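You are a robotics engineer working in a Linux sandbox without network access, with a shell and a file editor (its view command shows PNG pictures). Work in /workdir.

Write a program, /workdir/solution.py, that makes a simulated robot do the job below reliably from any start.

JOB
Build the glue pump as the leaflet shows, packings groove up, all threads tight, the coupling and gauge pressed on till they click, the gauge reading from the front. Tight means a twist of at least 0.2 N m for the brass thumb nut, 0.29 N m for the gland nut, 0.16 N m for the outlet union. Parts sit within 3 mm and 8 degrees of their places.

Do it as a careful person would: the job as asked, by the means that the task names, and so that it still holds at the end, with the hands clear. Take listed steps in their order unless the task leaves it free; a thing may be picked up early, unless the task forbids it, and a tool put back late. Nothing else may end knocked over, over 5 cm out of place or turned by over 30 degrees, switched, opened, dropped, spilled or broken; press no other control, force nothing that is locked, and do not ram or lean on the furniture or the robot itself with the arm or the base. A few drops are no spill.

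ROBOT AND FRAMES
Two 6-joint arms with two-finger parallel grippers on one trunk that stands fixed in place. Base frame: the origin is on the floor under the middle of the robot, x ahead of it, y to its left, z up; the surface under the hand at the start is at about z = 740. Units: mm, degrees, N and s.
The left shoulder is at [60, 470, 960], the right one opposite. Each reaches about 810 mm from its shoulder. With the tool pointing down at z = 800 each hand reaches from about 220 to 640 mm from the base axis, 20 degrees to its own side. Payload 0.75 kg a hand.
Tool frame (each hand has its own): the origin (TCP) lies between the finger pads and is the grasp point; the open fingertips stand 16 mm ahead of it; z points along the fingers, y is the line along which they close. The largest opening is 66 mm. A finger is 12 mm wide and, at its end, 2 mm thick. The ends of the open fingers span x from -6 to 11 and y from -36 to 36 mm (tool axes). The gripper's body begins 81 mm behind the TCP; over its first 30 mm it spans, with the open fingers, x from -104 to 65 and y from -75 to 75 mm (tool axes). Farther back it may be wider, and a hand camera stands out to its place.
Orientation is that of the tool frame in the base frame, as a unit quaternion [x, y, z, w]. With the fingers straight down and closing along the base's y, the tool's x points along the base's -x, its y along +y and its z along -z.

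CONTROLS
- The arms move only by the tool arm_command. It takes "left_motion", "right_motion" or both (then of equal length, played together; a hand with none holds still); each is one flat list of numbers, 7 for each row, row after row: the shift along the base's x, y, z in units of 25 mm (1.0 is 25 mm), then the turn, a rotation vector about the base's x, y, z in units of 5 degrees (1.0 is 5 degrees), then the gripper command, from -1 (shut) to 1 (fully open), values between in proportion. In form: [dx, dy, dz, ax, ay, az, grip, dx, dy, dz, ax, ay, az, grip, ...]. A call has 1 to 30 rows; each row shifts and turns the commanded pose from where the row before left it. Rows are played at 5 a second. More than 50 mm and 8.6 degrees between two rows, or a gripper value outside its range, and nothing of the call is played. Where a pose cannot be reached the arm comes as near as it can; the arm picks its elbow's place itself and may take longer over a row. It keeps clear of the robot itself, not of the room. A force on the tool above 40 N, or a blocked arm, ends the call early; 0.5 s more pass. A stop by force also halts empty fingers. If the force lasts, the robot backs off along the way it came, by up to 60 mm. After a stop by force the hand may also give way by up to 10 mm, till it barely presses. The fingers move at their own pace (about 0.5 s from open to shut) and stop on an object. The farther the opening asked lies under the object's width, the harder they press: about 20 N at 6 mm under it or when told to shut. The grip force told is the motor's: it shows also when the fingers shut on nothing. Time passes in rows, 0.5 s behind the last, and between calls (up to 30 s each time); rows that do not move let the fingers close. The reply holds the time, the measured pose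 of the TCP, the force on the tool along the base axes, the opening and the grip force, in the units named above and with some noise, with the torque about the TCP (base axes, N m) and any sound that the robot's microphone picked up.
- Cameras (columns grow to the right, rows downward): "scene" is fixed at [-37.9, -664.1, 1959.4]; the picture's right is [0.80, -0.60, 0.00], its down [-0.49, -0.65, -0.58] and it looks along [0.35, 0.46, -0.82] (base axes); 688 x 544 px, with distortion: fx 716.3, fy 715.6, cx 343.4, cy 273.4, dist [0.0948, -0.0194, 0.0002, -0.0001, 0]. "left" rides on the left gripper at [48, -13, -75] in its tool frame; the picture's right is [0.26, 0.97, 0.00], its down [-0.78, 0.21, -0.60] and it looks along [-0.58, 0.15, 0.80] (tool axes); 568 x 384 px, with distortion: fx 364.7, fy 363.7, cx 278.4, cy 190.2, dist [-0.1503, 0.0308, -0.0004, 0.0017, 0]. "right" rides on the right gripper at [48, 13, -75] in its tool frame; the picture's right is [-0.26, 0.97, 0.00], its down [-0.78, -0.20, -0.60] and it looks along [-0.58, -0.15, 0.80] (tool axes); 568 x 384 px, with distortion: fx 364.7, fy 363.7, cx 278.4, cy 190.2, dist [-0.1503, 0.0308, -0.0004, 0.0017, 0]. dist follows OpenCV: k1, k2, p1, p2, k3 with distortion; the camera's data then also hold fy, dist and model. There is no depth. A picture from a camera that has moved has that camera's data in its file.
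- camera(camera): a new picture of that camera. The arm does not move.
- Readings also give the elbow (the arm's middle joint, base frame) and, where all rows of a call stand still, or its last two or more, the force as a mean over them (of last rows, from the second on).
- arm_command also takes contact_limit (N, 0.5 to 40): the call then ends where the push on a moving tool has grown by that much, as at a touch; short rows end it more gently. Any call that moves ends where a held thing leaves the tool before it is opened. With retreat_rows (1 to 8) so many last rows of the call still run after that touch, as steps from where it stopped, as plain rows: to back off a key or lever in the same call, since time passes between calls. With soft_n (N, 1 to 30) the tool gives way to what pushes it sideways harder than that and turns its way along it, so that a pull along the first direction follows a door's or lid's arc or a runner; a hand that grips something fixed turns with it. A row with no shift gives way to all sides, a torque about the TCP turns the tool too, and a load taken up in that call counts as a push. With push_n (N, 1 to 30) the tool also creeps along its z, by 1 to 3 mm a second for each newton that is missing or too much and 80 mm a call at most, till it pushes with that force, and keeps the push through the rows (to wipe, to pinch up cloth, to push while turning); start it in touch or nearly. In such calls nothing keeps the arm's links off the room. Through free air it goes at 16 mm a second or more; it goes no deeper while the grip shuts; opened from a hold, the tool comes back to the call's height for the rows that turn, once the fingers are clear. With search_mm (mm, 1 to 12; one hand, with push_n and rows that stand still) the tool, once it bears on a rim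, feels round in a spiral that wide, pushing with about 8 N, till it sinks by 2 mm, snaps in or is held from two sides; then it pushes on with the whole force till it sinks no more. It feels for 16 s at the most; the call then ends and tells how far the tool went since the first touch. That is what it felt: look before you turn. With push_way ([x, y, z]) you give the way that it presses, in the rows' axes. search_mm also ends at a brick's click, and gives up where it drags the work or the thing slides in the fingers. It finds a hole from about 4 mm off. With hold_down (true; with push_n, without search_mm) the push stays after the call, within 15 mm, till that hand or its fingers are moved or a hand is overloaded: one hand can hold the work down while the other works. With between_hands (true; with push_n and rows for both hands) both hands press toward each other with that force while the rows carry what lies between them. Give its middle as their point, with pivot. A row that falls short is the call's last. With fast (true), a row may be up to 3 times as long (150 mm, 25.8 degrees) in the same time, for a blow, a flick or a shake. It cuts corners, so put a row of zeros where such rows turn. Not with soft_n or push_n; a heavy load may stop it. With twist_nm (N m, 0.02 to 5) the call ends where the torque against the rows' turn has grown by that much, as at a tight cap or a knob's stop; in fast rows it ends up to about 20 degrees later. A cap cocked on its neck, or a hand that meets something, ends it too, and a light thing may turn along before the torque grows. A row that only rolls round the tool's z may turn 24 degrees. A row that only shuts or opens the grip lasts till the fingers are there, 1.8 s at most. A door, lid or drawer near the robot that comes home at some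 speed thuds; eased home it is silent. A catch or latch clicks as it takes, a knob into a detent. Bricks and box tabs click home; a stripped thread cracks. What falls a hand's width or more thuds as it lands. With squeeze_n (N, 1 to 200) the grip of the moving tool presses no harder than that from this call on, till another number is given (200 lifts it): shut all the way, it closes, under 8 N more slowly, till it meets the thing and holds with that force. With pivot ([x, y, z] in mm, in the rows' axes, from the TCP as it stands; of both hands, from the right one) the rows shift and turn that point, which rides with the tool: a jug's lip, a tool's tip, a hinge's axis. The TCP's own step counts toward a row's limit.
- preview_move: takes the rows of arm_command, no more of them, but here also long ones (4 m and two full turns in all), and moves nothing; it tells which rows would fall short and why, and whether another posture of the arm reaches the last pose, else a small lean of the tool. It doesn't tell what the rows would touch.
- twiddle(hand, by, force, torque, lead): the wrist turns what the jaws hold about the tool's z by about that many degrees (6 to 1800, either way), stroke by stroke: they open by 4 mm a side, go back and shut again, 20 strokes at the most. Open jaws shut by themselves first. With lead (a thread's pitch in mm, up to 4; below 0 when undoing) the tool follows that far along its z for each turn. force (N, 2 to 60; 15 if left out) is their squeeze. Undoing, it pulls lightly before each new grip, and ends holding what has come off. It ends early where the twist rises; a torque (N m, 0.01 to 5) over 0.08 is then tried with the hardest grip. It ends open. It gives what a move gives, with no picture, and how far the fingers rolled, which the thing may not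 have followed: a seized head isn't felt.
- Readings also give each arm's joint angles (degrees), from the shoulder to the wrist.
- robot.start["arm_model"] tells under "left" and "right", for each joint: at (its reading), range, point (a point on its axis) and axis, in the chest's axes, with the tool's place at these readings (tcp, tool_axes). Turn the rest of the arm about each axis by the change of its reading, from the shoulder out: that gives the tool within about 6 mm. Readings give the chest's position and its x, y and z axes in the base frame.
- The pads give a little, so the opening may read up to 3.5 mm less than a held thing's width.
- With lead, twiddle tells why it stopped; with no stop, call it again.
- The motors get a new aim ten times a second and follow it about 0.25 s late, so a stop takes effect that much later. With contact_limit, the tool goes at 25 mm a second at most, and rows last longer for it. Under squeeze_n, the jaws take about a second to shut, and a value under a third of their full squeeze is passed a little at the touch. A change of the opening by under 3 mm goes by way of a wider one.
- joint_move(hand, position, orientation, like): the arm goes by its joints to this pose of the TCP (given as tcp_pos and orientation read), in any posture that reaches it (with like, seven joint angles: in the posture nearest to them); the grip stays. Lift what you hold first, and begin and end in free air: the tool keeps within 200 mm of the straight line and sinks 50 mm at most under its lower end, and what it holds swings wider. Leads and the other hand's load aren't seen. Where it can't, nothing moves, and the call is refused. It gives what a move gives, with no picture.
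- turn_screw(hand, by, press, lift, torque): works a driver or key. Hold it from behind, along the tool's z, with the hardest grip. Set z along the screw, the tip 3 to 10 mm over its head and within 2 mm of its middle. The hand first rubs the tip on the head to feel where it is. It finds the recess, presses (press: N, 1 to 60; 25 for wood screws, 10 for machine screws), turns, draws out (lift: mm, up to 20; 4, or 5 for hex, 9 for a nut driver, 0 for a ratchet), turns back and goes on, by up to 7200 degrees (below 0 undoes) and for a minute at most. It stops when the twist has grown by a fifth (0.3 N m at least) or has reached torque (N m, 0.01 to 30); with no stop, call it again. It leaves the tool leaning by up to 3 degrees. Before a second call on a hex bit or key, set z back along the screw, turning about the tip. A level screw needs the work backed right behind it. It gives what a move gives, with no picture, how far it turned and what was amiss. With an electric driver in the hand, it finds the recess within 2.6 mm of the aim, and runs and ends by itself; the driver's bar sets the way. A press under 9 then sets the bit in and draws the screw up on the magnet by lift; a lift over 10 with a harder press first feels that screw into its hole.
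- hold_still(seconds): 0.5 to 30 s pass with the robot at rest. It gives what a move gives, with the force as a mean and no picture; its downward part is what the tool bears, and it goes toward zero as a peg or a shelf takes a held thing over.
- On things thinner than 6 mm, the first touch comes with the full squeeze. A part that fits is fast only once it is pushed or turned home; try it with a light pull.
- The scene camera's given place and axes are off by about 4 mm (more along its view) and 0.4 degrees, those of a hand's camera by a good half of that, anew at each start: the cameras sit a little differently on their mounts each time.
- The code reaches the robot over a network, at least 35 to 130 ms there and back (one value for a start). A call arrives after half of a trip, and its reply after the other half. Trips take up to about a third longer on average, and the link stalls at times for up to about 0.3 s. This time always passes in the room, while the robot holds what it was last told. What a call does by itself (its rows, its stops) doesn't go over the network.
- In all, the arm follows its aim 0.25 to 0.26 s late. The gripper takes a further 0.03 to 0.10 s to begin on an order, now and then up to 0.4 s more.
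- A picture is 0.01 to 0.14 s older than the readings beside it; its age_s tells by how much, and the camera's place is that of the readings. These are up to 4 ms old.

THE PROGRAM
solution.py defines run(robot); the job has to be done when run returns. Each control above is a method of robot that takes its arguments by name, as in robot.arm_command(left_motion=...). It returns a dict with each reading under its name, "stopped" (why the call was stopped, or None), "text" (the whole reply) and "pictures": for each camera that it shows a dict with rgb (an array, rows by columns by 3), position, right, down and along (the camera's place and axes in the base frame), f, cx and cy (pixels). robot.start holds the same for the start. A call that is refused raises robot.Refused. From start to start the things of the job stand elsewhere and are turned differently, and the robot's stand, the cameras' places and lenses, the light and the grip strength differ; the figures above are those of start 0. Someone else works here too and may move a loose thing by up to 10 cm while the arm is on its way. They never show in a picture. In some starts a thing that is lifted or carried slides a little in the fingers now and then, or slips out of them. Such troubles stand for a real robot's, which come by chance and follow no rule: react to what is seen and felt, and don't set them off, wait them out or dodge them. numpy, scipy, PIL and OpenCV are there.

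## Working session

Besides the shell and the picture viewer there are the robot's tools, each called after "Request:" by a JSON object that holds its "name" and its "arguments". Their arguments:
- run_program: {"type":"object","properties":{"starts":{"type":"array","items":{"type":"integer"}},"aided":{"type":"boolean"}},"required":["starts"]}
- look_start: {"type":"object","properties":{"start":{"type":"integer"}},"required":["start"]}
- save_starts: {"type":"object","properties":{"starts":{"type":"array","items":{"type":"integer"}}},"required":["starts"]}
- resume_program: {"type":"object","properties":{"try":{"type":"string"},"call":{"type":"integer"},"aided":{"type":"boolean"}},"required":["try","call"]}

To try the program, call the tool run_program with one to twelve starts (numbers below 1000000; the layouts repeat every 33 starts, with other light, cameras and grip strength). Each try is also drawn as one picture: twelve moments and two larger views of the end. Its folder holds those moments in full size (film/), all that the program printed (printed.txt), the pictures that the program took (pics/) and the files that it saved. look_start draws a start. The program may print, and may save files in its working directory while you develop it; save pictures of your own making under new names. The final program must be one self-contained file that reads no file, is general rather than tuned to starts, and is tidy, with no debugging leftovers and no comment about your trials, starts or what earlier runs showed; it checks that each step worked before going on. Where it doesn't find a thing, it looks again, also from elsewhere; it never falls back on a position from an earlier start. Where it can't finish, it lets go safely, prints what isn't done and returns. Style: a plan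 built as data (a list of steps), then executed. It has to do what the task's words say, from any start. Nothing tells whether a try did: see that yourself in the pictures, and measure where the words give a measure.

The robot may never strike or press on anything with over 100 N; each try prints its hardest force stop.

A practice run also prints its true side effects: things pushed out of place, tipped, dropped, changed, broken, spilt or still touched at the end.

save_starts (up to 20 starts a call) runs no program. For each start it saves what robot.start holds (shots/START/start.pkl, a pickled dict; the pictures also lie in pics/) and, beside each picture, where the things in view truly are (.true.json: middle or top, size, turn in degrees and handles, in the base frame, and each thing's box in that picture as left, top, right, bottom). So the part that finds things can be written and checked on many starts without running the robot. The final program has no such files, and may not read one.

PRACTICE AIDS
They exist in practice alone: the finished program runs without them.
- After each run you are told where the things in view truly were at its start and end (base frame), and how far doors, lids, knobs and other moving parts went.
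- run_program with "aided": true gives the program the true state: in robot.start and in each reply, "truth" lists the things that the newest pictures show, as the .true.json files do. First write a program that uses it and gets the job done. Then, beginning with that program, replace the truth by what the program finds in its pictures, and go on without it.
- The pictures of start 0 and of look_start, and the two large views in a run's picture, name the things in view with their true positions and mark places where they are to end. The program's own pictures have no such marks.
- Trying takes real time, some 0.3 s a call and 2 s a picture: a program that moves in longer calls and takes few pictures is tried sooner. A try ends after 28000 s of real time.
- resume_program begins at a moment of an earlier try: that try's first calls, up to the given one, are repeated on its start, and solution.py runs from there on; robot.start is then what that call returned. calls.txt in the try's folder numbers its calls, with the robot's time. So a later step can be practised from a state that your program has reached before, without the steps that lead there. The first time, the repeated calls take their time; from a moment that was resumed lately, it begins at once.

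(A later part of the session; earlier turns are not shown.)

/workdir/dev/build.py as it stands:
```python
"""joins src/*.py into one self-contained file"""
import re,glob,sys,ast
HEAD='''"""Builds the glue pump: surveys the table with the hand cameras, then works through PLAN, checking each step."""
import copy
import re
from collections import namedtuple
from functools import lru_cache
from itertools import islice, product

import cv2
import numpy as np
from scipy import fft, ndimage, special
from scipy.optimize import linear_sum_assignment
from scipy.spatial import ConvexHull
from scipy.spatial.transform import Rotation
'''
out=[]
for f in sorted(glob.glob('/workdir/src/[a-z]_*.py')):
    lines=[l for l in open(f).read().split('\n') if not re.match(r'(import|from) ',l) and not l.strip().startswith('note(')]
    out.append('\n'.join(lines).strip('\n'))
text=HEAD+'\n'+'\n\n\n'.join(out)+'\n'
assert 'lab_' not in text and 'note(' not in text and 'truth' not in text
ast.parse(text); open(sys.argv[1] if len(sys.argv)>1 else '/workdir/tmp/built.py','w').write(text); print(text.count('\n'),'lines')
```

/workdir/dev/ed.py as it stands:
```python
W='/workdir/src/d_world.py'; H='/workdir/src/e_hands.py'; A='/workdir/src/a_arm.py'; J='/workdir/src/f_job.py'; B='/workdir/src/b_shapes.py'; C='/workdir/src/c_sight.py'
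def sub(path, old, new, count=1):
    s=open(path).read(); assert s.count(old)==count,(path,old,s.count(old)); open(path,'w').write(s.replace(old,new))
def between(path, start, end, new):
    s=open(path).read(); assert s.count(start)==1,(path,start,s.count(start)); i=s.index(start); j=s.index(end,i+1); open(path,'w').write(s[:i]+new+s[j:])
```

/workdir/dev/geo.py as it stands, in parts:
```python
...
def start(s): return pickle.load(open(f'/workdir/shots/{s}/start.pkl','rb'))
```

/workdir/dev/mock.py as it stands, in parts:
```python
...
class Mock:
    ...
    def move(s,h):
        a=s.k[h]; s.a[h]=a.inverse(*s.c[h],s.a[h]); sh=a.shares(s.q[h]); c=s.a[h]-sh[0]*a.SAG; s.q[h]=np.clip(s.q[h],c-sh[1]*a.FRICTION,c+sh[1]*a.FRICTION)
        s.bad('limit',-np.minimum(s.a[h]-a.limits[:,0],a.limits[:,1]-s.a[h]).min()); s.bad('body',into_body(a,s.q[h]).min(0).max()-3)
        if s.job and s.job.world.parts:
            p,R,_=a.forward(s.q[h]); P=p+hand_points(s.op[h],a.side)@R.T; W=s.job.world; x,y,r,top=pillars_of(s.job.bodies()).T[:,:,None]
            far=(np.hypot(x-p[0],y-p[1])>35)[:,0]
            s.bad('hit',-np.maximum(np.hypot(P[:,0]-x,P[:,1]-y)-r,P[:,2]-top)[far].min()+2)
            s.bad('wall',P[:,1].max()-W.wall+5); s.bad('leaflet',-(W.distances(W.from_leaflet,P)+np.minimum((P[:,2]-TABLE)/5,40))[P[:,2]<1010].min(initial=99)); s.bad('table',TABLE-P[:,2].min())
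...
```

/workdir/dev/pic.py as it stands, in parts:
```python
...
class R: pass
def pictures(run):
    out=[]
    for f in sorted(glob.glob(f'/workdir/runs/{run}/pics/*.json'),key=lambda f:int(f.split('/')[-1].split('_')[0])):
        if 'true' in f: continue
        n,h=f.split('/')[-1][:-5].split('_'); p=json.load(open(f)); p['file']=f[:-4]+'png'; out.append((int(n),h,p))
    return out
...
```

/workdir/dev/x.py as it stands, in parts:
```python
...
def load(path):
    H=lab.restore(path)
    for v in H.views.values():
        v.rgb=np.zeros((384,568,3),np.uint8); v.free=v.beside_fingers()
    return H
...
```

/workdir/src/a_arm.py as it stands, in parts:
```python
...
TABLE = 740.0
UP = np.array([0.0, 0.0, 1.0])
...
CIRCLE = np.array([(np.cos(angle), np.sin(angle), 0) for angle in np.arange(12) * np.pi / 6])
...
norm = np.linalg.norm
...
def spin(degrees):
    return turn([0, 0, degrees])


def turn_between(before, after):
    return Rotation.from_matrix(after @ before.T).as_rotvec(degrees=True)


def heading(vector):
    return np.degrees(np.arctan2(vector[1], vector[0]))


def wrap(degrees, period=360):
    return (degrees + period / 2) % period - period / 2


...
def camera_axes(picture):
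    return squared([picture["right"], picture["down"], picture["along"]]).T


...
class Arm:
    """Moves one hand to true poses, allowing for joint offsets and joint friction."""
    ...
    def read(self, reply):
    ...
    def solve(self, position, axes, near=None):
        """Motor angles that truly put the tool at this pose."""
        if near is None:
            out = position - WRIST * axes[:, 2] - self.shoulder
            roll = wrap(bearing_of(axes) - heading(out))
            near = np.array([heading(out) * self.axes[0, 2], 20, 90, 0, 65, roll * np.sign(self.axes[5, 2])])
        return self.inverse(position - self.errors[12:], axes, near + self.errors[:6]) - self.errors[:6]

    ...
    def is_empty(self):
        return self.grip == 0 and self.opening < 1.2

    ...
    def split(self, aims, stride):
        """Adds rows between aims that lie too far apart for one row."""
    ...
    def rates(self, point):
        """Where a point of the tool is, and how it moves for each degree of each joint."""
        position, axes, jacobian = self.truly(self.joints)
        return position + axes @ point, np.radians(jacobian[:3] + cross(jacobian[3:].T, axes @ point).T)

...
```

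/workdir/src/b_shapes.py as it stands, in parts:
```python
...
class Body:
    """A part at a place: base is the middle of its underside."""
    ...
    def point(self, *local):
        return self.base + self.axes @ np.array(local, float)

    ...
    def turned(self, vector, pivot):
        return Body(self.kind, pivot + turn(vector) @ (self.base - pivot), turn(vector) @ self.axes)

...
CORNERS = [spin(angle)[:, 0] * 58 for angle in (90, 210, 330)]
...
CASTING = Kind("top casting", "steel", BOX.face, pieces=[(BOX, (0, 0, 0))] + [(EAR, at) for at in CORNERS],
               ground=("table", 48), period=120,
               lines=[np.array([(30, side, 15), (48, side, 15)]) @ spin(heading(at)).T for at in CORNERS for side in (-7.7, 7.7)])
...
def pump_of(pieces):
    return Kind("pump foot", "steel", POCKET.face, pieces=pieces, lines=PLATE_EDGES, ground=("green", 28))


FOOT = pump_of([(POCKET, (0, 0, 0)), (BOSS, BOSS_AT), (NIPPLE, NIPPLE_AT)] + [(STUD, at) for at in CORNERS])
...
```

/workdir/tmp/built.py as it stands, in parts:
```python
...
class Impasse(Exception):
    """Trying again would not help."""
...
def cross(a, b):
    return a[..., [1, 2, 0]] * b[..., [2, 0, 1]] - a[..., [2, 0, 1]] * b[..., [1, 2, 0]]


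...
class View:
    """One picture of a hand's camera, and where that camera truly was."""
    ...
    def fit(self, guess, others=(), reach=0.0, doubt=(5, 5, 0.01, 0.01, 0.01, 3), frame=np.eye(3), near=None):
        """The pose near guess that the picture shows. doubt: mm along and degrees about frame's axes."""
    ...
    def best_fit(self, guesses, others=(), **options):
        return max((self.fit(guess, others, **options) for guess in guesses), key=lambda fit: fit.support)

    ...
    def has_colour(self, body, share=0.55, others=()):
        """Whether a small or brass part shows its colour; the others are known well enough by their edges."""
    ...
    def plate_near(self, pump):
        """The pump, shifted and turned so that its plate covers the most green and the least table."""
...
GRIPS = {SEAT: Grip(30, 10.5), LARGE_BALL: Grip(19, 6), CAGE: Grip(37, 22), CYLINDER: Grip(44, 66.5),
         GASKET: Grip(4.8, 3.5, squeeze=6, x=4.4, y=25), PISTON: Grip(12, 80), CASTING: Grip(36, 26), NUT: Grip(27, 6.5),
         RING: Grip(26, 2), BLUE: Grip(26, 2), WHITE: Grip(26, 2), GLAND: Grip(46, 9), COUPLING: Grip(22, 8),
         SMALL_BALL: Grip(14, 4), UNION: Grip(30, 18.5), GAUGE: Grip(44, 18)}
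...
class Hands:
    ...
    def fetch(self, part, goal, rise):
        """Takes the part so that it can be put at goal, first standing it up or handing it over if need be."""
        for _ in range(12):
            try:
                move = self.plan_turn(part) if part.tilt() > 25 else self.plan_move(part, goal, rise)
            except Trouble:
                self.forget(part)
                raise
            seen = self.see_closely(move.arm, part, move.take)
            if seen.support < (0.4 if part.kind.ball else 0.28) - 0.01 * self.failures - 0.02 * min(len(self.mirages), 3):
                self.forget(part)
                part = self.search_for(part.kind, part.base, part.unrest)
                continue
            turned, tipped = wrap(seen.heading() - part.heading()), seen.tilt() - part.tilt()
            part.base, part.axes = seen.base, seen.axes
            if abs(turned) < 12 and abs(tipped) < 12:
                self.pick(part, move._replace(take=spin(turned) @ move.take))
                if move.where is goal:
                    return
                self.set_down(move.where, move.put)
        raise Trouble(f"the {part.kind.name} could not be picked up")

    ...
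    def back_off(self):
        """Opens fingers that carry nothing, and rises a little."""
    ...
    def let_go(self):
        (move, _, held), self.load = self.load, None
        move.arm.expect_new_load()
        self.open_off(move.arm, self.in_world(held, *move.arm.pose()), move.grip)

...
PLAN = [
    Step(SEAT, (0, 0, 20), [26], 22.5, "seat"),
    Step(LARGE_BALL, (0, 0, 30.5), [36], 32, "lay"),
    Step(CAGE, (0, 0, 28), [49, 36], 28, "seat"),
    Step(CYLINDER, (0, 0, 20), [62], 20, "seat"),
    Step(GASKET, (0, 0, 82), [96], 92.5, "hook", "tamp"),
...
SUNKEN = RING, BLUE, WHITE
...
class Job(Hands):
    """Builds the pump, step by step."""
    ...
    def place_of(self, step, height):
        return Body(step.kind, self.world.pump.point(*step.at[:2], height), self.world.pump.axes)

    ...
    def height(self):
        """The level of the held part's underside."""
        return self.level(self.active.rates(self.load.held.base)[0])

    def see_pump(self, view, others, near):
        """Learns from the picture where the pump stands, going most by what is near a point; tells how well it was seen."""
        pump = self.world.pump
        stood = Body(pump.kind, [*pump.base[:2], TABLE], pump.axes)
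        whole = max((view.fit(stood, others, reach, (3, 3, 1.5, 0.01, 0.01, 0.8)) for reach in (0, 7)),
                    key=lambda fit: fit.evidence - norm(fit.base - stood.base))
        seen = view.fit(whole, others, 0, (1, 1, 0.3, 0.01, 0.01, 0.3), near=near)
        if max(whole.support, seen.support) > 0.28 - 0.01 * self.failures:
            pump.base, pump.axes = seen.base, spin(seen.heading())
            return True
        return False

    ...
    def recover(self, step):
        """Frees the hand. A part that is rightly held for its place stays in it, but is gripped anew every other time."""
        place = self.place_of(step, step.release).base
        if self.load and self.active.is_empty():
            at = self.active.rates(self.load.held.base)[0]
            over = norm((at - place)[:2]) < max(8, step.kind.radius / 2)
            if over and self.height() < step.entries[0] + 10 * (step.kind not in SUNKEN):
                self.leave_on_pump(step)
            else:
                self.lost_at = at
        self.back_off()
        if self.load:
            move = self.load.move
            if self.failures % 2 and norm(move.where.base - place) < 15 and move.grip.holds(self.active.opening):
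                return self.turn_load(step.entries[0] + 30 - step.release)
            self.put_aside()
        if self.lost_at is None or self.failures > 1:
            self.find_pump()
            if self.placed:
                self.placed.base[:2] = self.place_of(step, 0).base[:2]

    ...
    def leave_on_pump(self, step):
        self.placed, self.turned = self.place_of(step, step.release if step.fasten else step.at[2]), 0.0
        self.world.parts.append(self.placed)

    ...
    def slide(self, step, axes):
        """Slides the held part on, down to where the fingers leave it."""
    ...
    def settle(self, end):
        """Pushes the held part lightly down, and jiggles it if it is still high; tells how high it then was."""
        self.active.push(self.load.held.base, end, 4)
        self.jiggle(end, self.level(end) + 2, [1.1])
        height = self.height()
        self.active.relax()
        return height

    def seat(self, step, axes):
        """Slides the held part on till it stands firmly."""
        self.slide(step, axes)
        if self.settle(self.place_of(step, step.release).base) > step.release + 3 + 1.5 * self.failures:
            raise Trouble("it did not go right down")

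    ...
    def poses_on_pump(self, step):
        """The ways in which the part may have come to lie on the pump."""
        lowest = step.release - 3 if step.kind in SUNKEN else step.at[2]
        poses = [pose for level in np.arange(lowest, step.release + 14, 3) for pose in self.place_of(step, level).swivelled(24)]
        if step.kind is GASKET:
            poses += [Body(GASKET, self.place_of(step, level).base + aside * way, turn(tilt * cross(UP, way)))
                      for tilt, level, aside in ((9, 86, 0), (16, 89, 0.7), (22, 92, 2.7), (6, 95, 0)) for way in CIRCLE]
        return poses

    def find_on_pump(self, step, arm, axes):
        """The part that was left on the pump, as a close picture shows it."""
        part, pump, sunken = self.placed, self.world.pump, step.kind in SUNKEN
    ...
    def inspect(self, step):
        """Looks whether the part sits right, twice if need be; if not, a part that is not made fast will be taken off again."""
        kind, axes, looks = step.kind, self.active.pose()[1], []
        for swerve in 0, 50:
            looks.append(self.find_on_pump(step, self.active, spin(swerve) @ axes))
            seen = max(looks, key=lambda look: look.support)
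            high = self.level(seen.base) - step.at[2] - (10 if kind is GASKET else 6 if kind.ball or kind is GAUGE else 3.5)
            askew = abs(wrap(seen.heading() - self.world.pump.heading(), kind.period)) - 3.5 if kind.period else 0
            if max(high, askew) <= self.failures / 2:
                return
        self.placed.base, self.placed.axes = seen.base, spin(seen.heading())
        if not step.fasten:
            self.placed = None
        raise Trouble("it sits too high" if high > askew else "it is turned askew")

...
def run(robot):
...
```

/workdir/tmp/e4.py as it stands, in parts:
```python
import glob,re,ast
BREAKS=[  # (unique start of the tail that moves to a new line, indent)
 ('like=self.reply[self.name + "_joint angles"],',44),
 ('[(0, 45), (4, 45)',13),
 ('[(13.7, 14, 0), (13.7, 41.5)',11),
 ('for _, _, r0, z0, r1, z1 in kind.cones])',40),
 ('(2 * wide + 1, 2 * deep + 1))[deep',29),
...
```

View /workdir/tmp/c399.png

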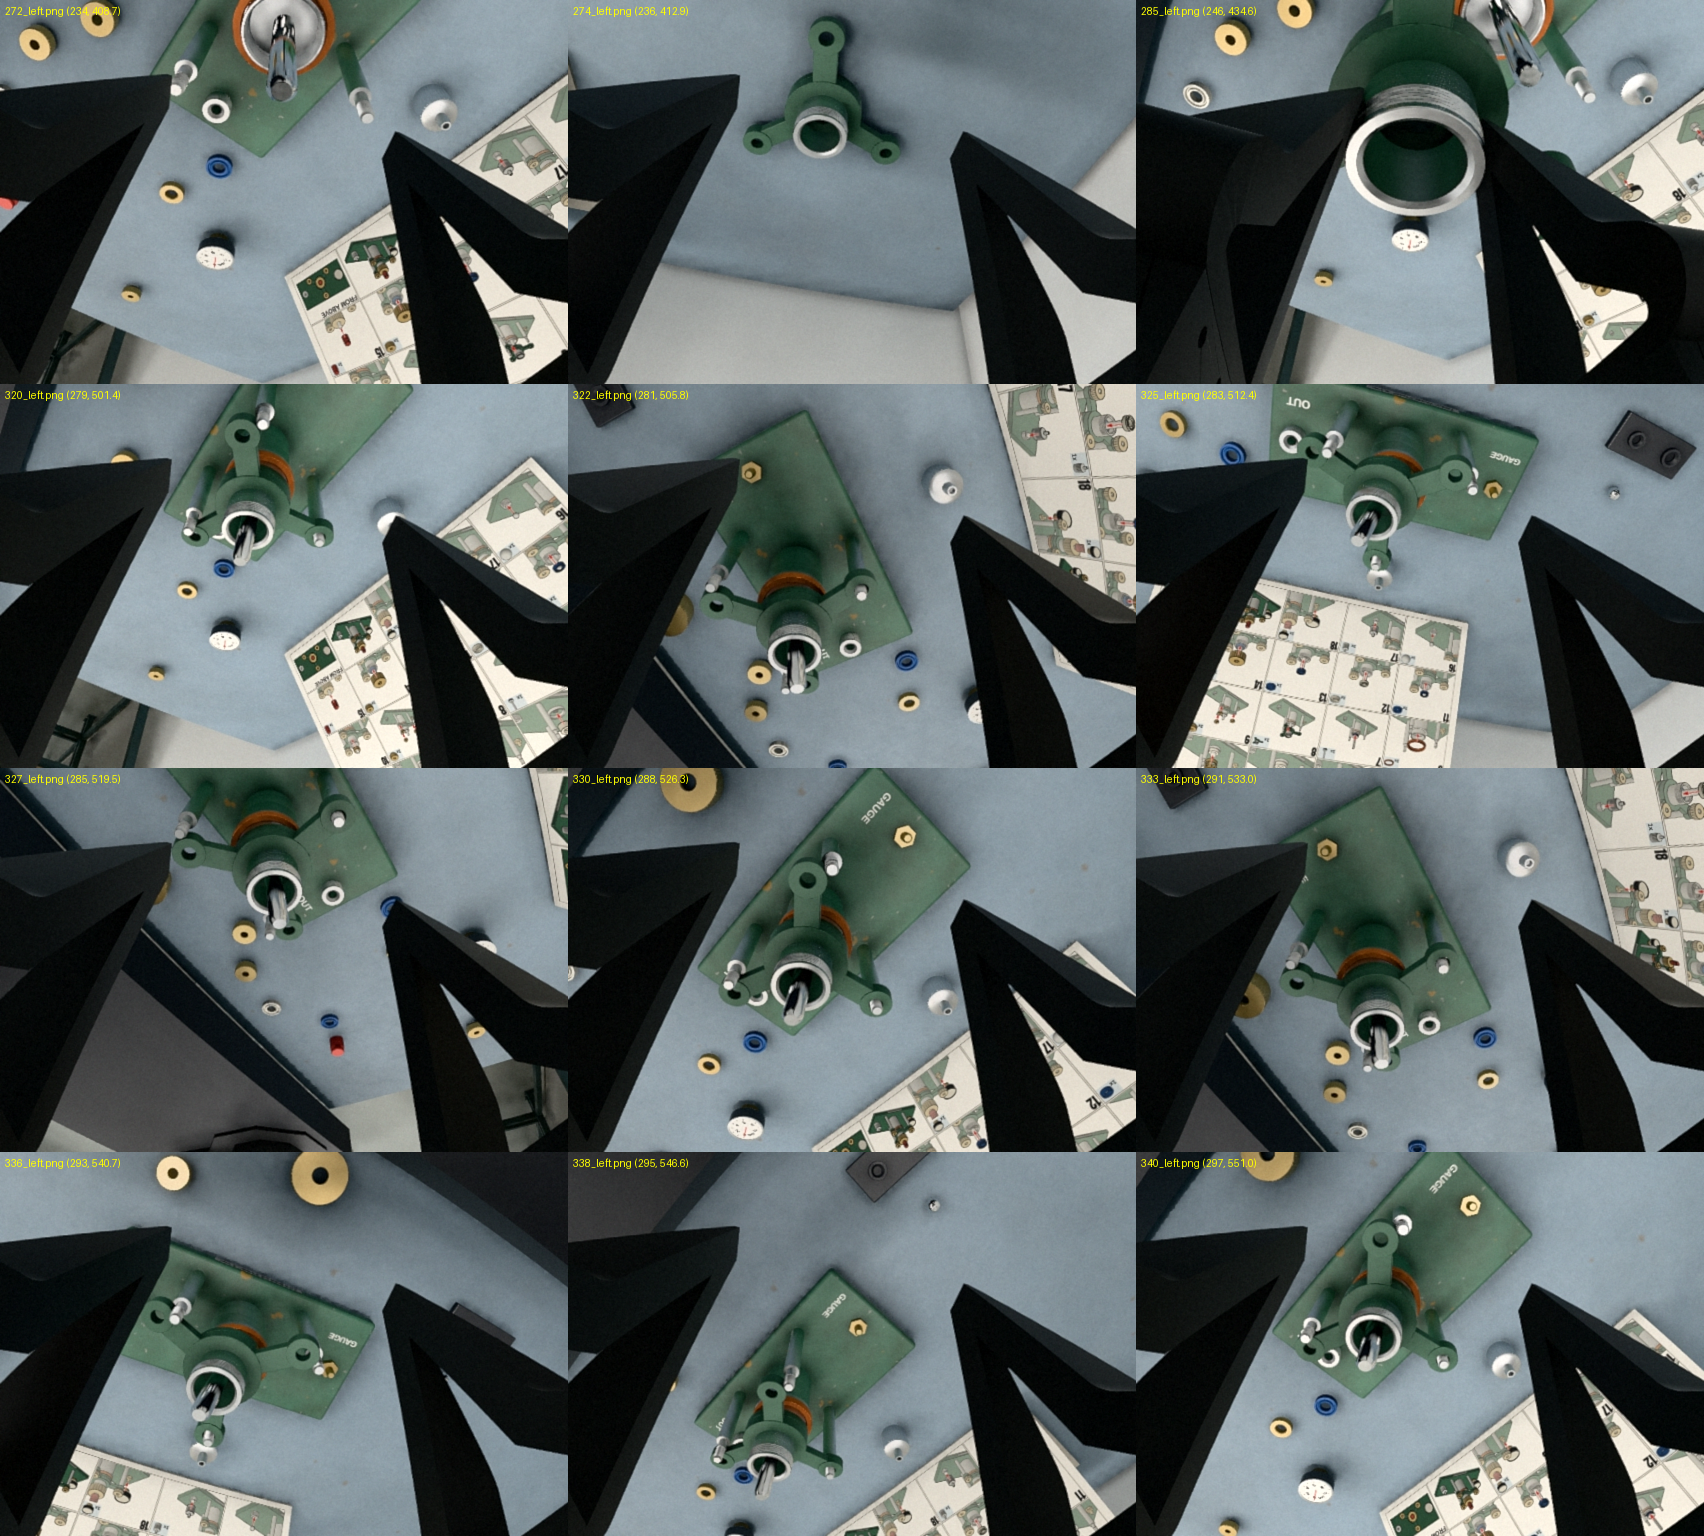

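```bash
cd /workdir; cp solution.py tmp/solution_G.py; cp -r src src_v9; timeout 100 python3 - <<'E'
import sys; sys.path.insert(0,'dev')
from ed import *
sub(J,'''(6, 95, 0)) for way in CIRCLE]
        return poses''','''(6, 95, 0)) for way in CIRCLE]
        if step.kind is CASTING:  # it may hang on one stud alone
            poses += [self.place_of(step, level).turned(by * UP, self.world.pump.point(*corner))
                      for level, by, corner in product((92, 97), (-16, -12, -9, 9, 12, 16), CORNERS)]
        return poses''')
sub(J,'''        self.slide(step, axes)
        if self.settle(self.place_of(step, step.release).base) > step.release + 3 + 1.5 * self.failures:''','''        self.slide(step, axes)
        play = 8 if step.kind is CASTING else 3  # the studs guide the casting the rest of the way
        if self.settle(self.place_of(step, step.release).base) > step.release + play + 1.5 * self.failures:''')
sub(J,'''        place = self.place_of(step, step.release).base
        if self.load and self.active.is_empty():
            at = self.active.rates(self.load.held.base)[0]
            over = norm((at - place)[:2]) < max(8, step.kind.radius / 2)
            if over and self.height() < step.entries[0] + 10 * (step.kind not in SUNKEN):
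                self.leave_on_pump(step)
            else:
                self.lost_at = at
        self.back_off()
''','''        place = self.place_of(step, step.release).base
        if self.load and self.active.is_empty():
            if self.is_over(step, 10 * (step.kind not in SUNKEN)):
                self.leave_on_pump(step)
            else:
                self.lost_at = self.active.rates(self.load.held.base)[0]
        try:
            self.back_off()
        except Stopped:
            if not (self.load and self.failures > 2 and self.is_over(step, -5)):
                raise
            self.leave_on_pump(step)  # it is threaded on and cannot be lifted off, so it is left there
            self.let_go()
''')
sub(J,'''    def see_pump(self, view, others, near):''','''    def is_over(self, step, height):
        """Whether the held part is over its place, and less than that height above its first entry."""
        aside = (self.active.rates(self.load.held.base)[0] - self.place_of(step, 0).base)[:2]
        return norm(aside) < max(8, step.kind.radius / 2) and self.height() < step.entries[0] + height

    def see_pump(self, view, others, near):''')
E
cat > tmp/t399.py <<'E'
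import sys; sys.path[:0]=['/workdir/dev','/workdir/src']
from pic import *
import builtins; builtins.note=lambda *a,**k:None
def test(run,base,yaw,nums):
    P=pictures(run); st=pickle.load(open(f"/workdir/shots/{int(run.split('start')[1])%33}/start.pkl",'rb')); r=R(); r.start=st
    A={h:Arm(r,h,[]) for h in('left','right')}; step=PLAN[6]
    job=Job.__new__(Job); job.world=R(); job.failures=0
    for n,h,p in P:
        if n not in nums: continue
        p['rgb']=cv2.imread(p['file'])[...,::-1].copy(); a=A[h]; hand=camera_axes(p)@a.mount[1].T
        a.joints=a.solve(p['position']-hand@a.mount[0],hand); a.opening=66; v=View(a,p)
        kind=pump_of([*FOOT.pieces]+[(s.kind,s.at) for s in PLAN[:6]])
        stood=Body(kind,np.r_[base,TABLE],spin(yaw)); pl=v.plate_near(stood)
        pump=v.best_fit([stood]+[pl.turned(b*UP,pl.base) for b in (-4,-2,0,2,4)],[],reach=12)
        pump=v.fit(pump,[],0,(3,3,6,2,2,1)); job.world.pump=pump
        t=time.time(); poses=job.poses_on_pump(step); fits=[v.fit(q,[pump],0,(0.7,0.7,3,3,3,2)) for q in poses]
        old,new=(max(f,key=lambda f:f.support) for f in (fits[:-36],fits[-36:]))
        print(run,n,'pump',round(pump.support,2),*[f'| {f.support:.2f} shown {f.shown:.2f} d={np.round((f.base-job.place_of(step,90).base),1)} yaw={wrap(f.heading()-pump.heading()):.1f} col={v.has_colour(f,.25,[pump])}' for f in (old,new)],f'{time.time()-t:.1f}s',flush=True)
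test('048_start399950',[359,22],-86,[320,322,325])
E
OMP_NUM_THREADS=1 timeout 50 python3 tmp/t399.py; grep -n "class Stopped" -A2 src/a_arm.py; grep -n "def turned" -A5 src/b_shapes.py;  grep -n "def point" -A3 src/b_shapes.py; grep -n "self.robot\.\|robot\.start" solution.py | cut -c1-110; python3 dev/build.py tmp/built.py; python3 dev/lint.py tmp/built.py
```

```text
048_start399950 320 pump 0.29 | 0.42 shown 0.90 d=[-1.30  0.70  8.90] yaw=9.6 col=True | 0.23 shown 0.85 d=[ 2.80 -8.80  1.00] yaw=8.7 col=True 2.2s
048_start399950 322 pump 0.29 | 0.37 shown 0.89 d=[ 0.50 -0.60 -0.90] yaw=10.2 col=True | 0.30 shown 0.92 d=[6.20 7.30 8.30] yaw=6.3 col=True 2.0s
048_start399950 325 pump 0.29 | 0.31 shown 0.89 d=[-0.10 -0.80  1.20] yaw=4.8 col=True | 0.25 shown 0.85 d=[ 1.10 -8.30  2.20] yaw=8.3 col=True 2.2s
27:class Stopped(Trouble):
28-    """A move ended early."""
29-
142:    def turned(self, vector, pivot):
143-        return Body(self.kind, pivot + turn(vector) @ (self.base - pivot), turn(vector) @ self.axes)
144-
145-    def swivelled(self, most):
146-        """The body, and if it is not round, the same turned about its axis by up to so many degrees."""
147-        return [self.turned(by * self.axes[:, 2], self.base) for by in (range(-most, most + 1, 6) if self.kind.pieces else [0])]
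127:    def point(self, *local):
128-        return self.base + self.axes @ np.array(local, float)
129-
130-    def mark(self):
101:        model, chest = robot.start["arm_model"][name], np.array(robot.start["chest position"])
110:        self.read(robot.start)
111:        (at, axes, _), picture = self.forward(self.joints), robot.start["pictures"][name]
194:                self.read(self.robot.arm_command(**{self.name + "_motion": [float(v) for v in rows]}, **op
196:            except self.robot.Refused as refusal:
218:            self.read(self.robot.joint_move(hand=self.name, position=position.tolist(),
222:        except self.robot.Refused:
1307:        reply = self.robot.camera(camera=arm.name)
2226 lines
unused globals ['_', 'run']
unused def run
unused attrs []
long []
```

```bash
cd /workdir; python3 - <<'E'
s=open('tmp/t399.py').read()
s=s.replace("pump=v.fit(pump,[],0,(3,3,6,2,2,1)); job.world.pump=pump","""foot=Body(FOOT,pump.base,pump.axes); cast=Body(CASTING,pump.point(0,0,92),pump.axes)
        foot=v.best_fit([Body(FOOT,foot.base+z*UP,foot.axes).turned(np.array([x,y,0.]),v.eye) for z in(-6,0,6) for x,y in((0,0),(3,0),(-3,0),(0,3),(0,-3))],[cast],reach=14,doubt=(5,5,5,3,3,2))
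        for _ in range(3): foot=v.fit(foot,[cast],0,(5,5,5,3,3,2))
        pump=Body(kind,foot.base,foot.axes); pump.support=foot.support; job.world.pump=pump""")
s=s.replace("        print(run,n","""        wide=max((v.fit(q,[pump],6,(3,3,3,5,5,3)) for q in poses[-36::1]),key=lambda f:f.support); wide=v.fit(wide,[pump],0,(3,3,3,5,5,3)); print('  wide',round(wide.support,2),np.round((wide.base-pump.base)@pump.axes,1),np.round(turn_between(np.eye(3),pump.axes.T@wide.axes),1), np.round(pump.axes.T@wide.axes[:,2],2))
        print(run,n""")
open('tmp/t399.py','w').write(s)
E
OMP_NUM_THREADS=1 timeout 60 python3 tmp/t399.py
```

```text
  wide 0.64 [ 7.90  1.50 93.90] [-0.20  6.70  8.80] [0.12 0.01 0.99]
048_start399950 320 pump 0.53 | 0.30 shown 0.93 d=[-1.20  1.20  9.30] yaw=0.9 col=True | 0.39 shown 0.94 d=[ 1.90 -6.80  8.00] yaw=9.0 col=True 3.3s
  wide 0.55 [ 7.40  0.90 94.90] [-0.60  6.80  8.80] [0.12 0.02 0.99]
048_start399950 322 pump 0.52 | 0.27 shown 0.91 d=[ 0.90 -0.70  3.20] yaw=0.3 col=True | 0.50 shown 0.88 d=[ 1.60 -8.20  3.70] yaw=9.1 col=True 3.8s
  wide 0.66 [ 6.60  0.30 89.30] [1.70 5.20 8.80] [ 0.09 -0.02  1.00]
048_start399950 325 pump 0.35 | 0.24 shown 0.89 d=[-0.20  0.40  0.90] yaw=0.7 col=True | 0.41 shown 0.84 d=[ 1.70 -7.20  0.00] yaw=8.1 col=True 3.3s
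```

```bash
cd /workdir; timeout 100 python3 - <<'E'
import sys; sys.path.insert(0,'dev')
from ed import *
sub(J,'''        if step.kind is CASTING:  # it may hang on one stud alone
            poses += [self.place_of(step, level).turned(by * UP, self.world.pump.point(*corner))
                      for level, by, corner in product((92, 97), (-16, -12, -9, 9, 12, 16), CORNERS)]
''','''        if step.kind is CASTING:  # it may hang on one stud alone, swung aside and tilted with the rod
            for level, by, corner, tilt in product((92, 96), (-13, -8, 8, 13), CORNERS, (0, 6.5)):
                upright = self.place_of(step, level)
                swung = upright.turned(by * UP, self.world.pump.point(*corner))
                aside = swung.base - upright.base
                poses.append(swung.turned(tilt * cross(UP, aside) / norm(aside), swung.base))
''')
sub(J,'''        self.placed.base, self.placed.axes = seen.base, spin(seen.heading())
        if not step.fasten:''','''        self.placed.base, self.placed.axes = seen.base, seen.axes if kind is CASTING else spin(seen.heading())
        if not step.fasten:''')
s=open('tmp/t399.py').read().replace('-36','-48')
s='\n'.join(l for l in s.split('\n') if 'wide=max' not in l)
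s+='''
import glob
for run,base,yaw in (('048_start99089',[359,22],-86),('048_start930842',[470,86],-75)):
    calls=[l.split() for l in open(f'runs/{run}/calls.txt')]; cams=[float(c[1]) for c in calls if c[-1]=='camera']
    P=[x for x in pictures(run) if x[0]>0]; print([(x[0],t) for x,t in zip(P,cams)][40:52])
'''
open('tmp/t399.py','w').write(s)
E
OMP_NUM_THREADS=1 timeout 60 python3 tmp/t399.py; grep -n "def heading" -A6 src/b_shapes.py;  grep -n "def tool_at" -A4 src/e_hands.py; python3 dev/build.py tmp/built.py; python3 dev/lint.py tmp/built.py; awk 'length>132' tmp/built.py; diff tmp/solution_G.py tmp/built.py | grep -c '^[<>]'
```

```text
048_start399950 320 pump 0.53 | 0.30 shown 0.93 d=[-1.20  1.20  9.30] yaw=0.9 col=True | 0.61 shown 0.91 d=[ 2.70 -6.50  5.40] yaw=8.7 col=True 2.4s
048_start399950 322 pump 0.52 | 0.27 shown 0.91 d=[ 0.90 -0.70  3.20] yaw=0.3 col=True | 0.51 shown 0.86 d=[ 1.30 -8.50  3.20] yaw=8.9 col=True 2.3s
048_start399950 325 pump 0.35 | 0.24 shown 0.89 d=[-0.20  0.40  0.90] yaw=0.7 col=True | 0.66 shown 0.82 d=[ 1.50 -6.40 -0.70] yaw=8.8 col=True 2.5s
[(275, 420.7), (284, 438.9), (309, 480.2), (312, 489.2), (321, 509.8), (344, 543.5), (439, 696.3), (463, 723.8), (469, 740.4), (478, 758.1), (493, 786.5), (557, 904.4)]
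[(268, 442.6), (291, 478.6), (295, 492.6), (315, 530.9), (325, 549.4), (338, 576.0), (470, 770.4), (489, 805.3), (493, 815.2), (500, 829.3), (518, 858.3), (581, 977.7)]
136:    def heading(self):
137-        return bearing_of(self.axes)
138-
139-    def tilt(self):
140-        return np.degrees(np.arccos(np.clip(self.axes[2, 2], -1, 1)))
141-
142-    def turned(self, vector, pivot):
40:    def tool_at(self, body, axes):
41-        """Where the tool stands with the lowest corner of its tips at the grip's height."""
42-        lean = -axes[2, 0]
43-        return body.base + (self.height + 4.7 * abs(lean) - 4.5 * lean ** 2) * UP - axes @ [self.x + 4.5 * lean, self.y, TIPS]
44-
--
49:    def tool_at(self, body, axes):
50-        tips = body.point(0, 0, self.height) + 3 * axes[:, 2]
51-        tips[2] = max(tips[2], TABLE + 1.5 + 4.7 * abs(axes[2, 0]))
52-        return tips - axes @ [4.4, 0, TIPS]
53-
2229 lines
unused globals ['_', 'run']
unused def run
unused attrs []
long []
30
```

```bash
cd /workdir; timeout 100 python3 - <<'E'
import sys; sys.path.insert(0,'dev')
from ed import *
sub(H,'''            part.base, part.axes = seen.base, seen.axes
            if abs(turned) < 12''','''            part.base, part.axes = seen.base, seen.axes
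            if part.kind is CASTING and seen.tilt() < 25:  # the fingers set it upright about the place where they grip it
                part.base, part.axes = seen.point(0, 0, move.grip.height) - move.grip.height * UP, spin(seen.heading())
            if abs(turned) < 12''')
s=open('tmp/t399.py').read()
s=s[:s.index("test('048_start399950'")]+"test('048_start99089',[359,22],-86,[344])\ntest('048_start930842',[470,86],-75,[338])\n"
open('tmp/t399.py','w').write(s)
E
OMP_NUM_THREADS=1 timeout 40 python3 tmp/t399.py &
python3 dev/build.py tmp/built.py; python3 dev/lint.py tmp/built.py; awk 'length>132' tmp/built.py; diff tmp/solution_G.py tmp/built.py
cat > tmp/cap.py <<'E'


class Capped:
    """Practice only: ends a try that would outlast the time left for the batch."""

    def __init__(self, robot):
        import time
        self.inner, self.start, self.Refused, self.now = robot, robot.start, robot.Refused, time.monotonic
        self.began, self.calls, self.cut, self.clock = self.now(), 0, False, 0.0

    def __getattr__(self, name):
        def call(**options):
            self.calls += 1
            spent = self.now() - self.began
            if not self.cut and (spent > 80 * 60 or self.calls > 1520 and spent < 1.1 * self.clock or self.calls > 1750):
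                self.cut = True
                raise Impasse("the practice time cap was reached")
            reply = getattr(self.inner, name)(**options)
            self.clock = float(reply.get("clock") or self.clock)
            return reply
        return call


uncapped_run = run


def run(robot):
    capped = Capped(robot)
    uncapped_run(capped)
    print(f"real time {capped.now() - capped.began:.0f} s")
E
cat tmp/built.py tmp/cap.py > solution.py
timeout 40 python3 - <<'E'
import sys,pickle,importlib.util
spec=importlib.util.spec_from_file_location('sol','/workdir/solution.py'); m=importlib.util.module_from_spec(spec); spec.loader.exec_module(m)
st=pickle.load(open('/workdir/shots/3/start.pkl','rb')); st.setdefault('text','')
print(type(st), st.get('clock'), m.GRIPS[m.CASTING], m.GRIPS[m.CASTING].height)
class F:
    class Refused(Exception): pass
    start=st; n=0
    def arm_command(s,**k):
        s.n+=1
        if s.n>6: raise SystemExit('wrapper passes calls: ok')
        return dict(st,stopped=None,text='',clock=3.0)
    joint_move=arm_command
    def camera(s,camera): return s.arm_command()
try: m.run(F())
except SystemExit as e: print(e)
E
wait; python3 -c "
import random
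print([random.randrange(2000,999999) for _ in range(7)])"
```

```text
2231 lines
unused globals ['run', '_']
unused def run
unused attrs []
long []
1640a1641,1642
>             if part.kind is CASTING and seen.tilt() < 25:  # the fingers set it upright about the place where they grip it
>                 part.base, part.axes = seen.point(0, 0, move.grip.height) - move.grip.height * UP, spin(seen.heading())
1806a1809,1813
>     def is_over(self, step, height):
>         """Whether the held part is over its place, and less than that height above its first entry."""
>         aside = (self.active.rates(self.load.held.base)[0] - self.place_of(step, 0).base)[:2]
>         return norm(aside) < max(8, step.kind.radius / 2) and self.height() < step.entries[0] + height
> 
1853,1855c1860
<             at = self.active.rates(self.load.held.base)[0]
<             over = norm((at - place)[:2]) < max(8, step.kind.radius / 2)
<             if over and self.height() < step.entries[0] + 10 * (step.kind not in SUNKEN):
---
>             if self.is_over(step, 10 * (step.kind not in SUNKEN)):
1858,1859c1863,1870
<                 self.lost_at = at
<         self.back_off()
---
>                 self.lost_at = self.active.rates(self.load.held.base)[0]
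>         try:
>             self.back_off()
>         except Stopped:
>             if not (self.load and self.failures > 2 and self.is_over(step, -5)):
>                 raise
>             self.leave_on_pump(step)  # it is threaded on and cannot be lifted off, so it is left there
>             self.let_go()
1964c1975,1976
<         if self.settle(self.place_of(step, step.release).base) > step.release + 3 + 1.5 * self.failures:
---
>         play = 8 if step.kind is CASTING else 3  # the studs guide the casting the rest of the way
>         if self.settle(self.place_of(step, step.release).base) > step.release + play + 1.5 * self.failures:
1988a2001,2006
>         if step.kind is CASTING:  # it may hang on one stud alone, swung aside and tilted with the rod
>             for level, by, corner, tilt in product((92, 96), (-13, -8, 8, 13), CORNERS, (0, 6.5)):
>                 upright = self.place_of(step, level)
>                 swung = upright.turned(by * UP, self.world.pump.point(*corner))
>                 aside = swung.base - upright.base
>                 poses.append(swung.turned(tilt * cross(UP, aside) / norm(aside), swung.base))
2029c2047
<         self.placed.base, self.placed.axes = seen.base, spin(seen.heading())
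---
>         self.placed.base, self.placed.axes = seen.base, seen.axes if kind is CASTING else spin(seen.heading())
<class 'dict'> 0.0 <sol.Grip object at 0x7f943ec3abe0> 26
wrapper passes calls: ok
048_start99089 344 pump 0.58 | 0.48 shown 0.27 d=[-0.30 -0.30 -0.20] yaw=0.5 col=True | 0.29 shown 0.10 d=[-13.10   3.00   0.80] yaw=13.7 col=True 2.1s
048_start930842 338 pump 0.4 | 0.21 shown 0.74 d=[-0.30 -1.30  6.80] yaw=-0.4 col=True | 0.17 shown 0.83 d=[ 9.60 -5.80  4.80] yaw=-12.4 col=True 3.0s
[723289, 511156, 536708, 390250, 930430, 553137, 780270]
```

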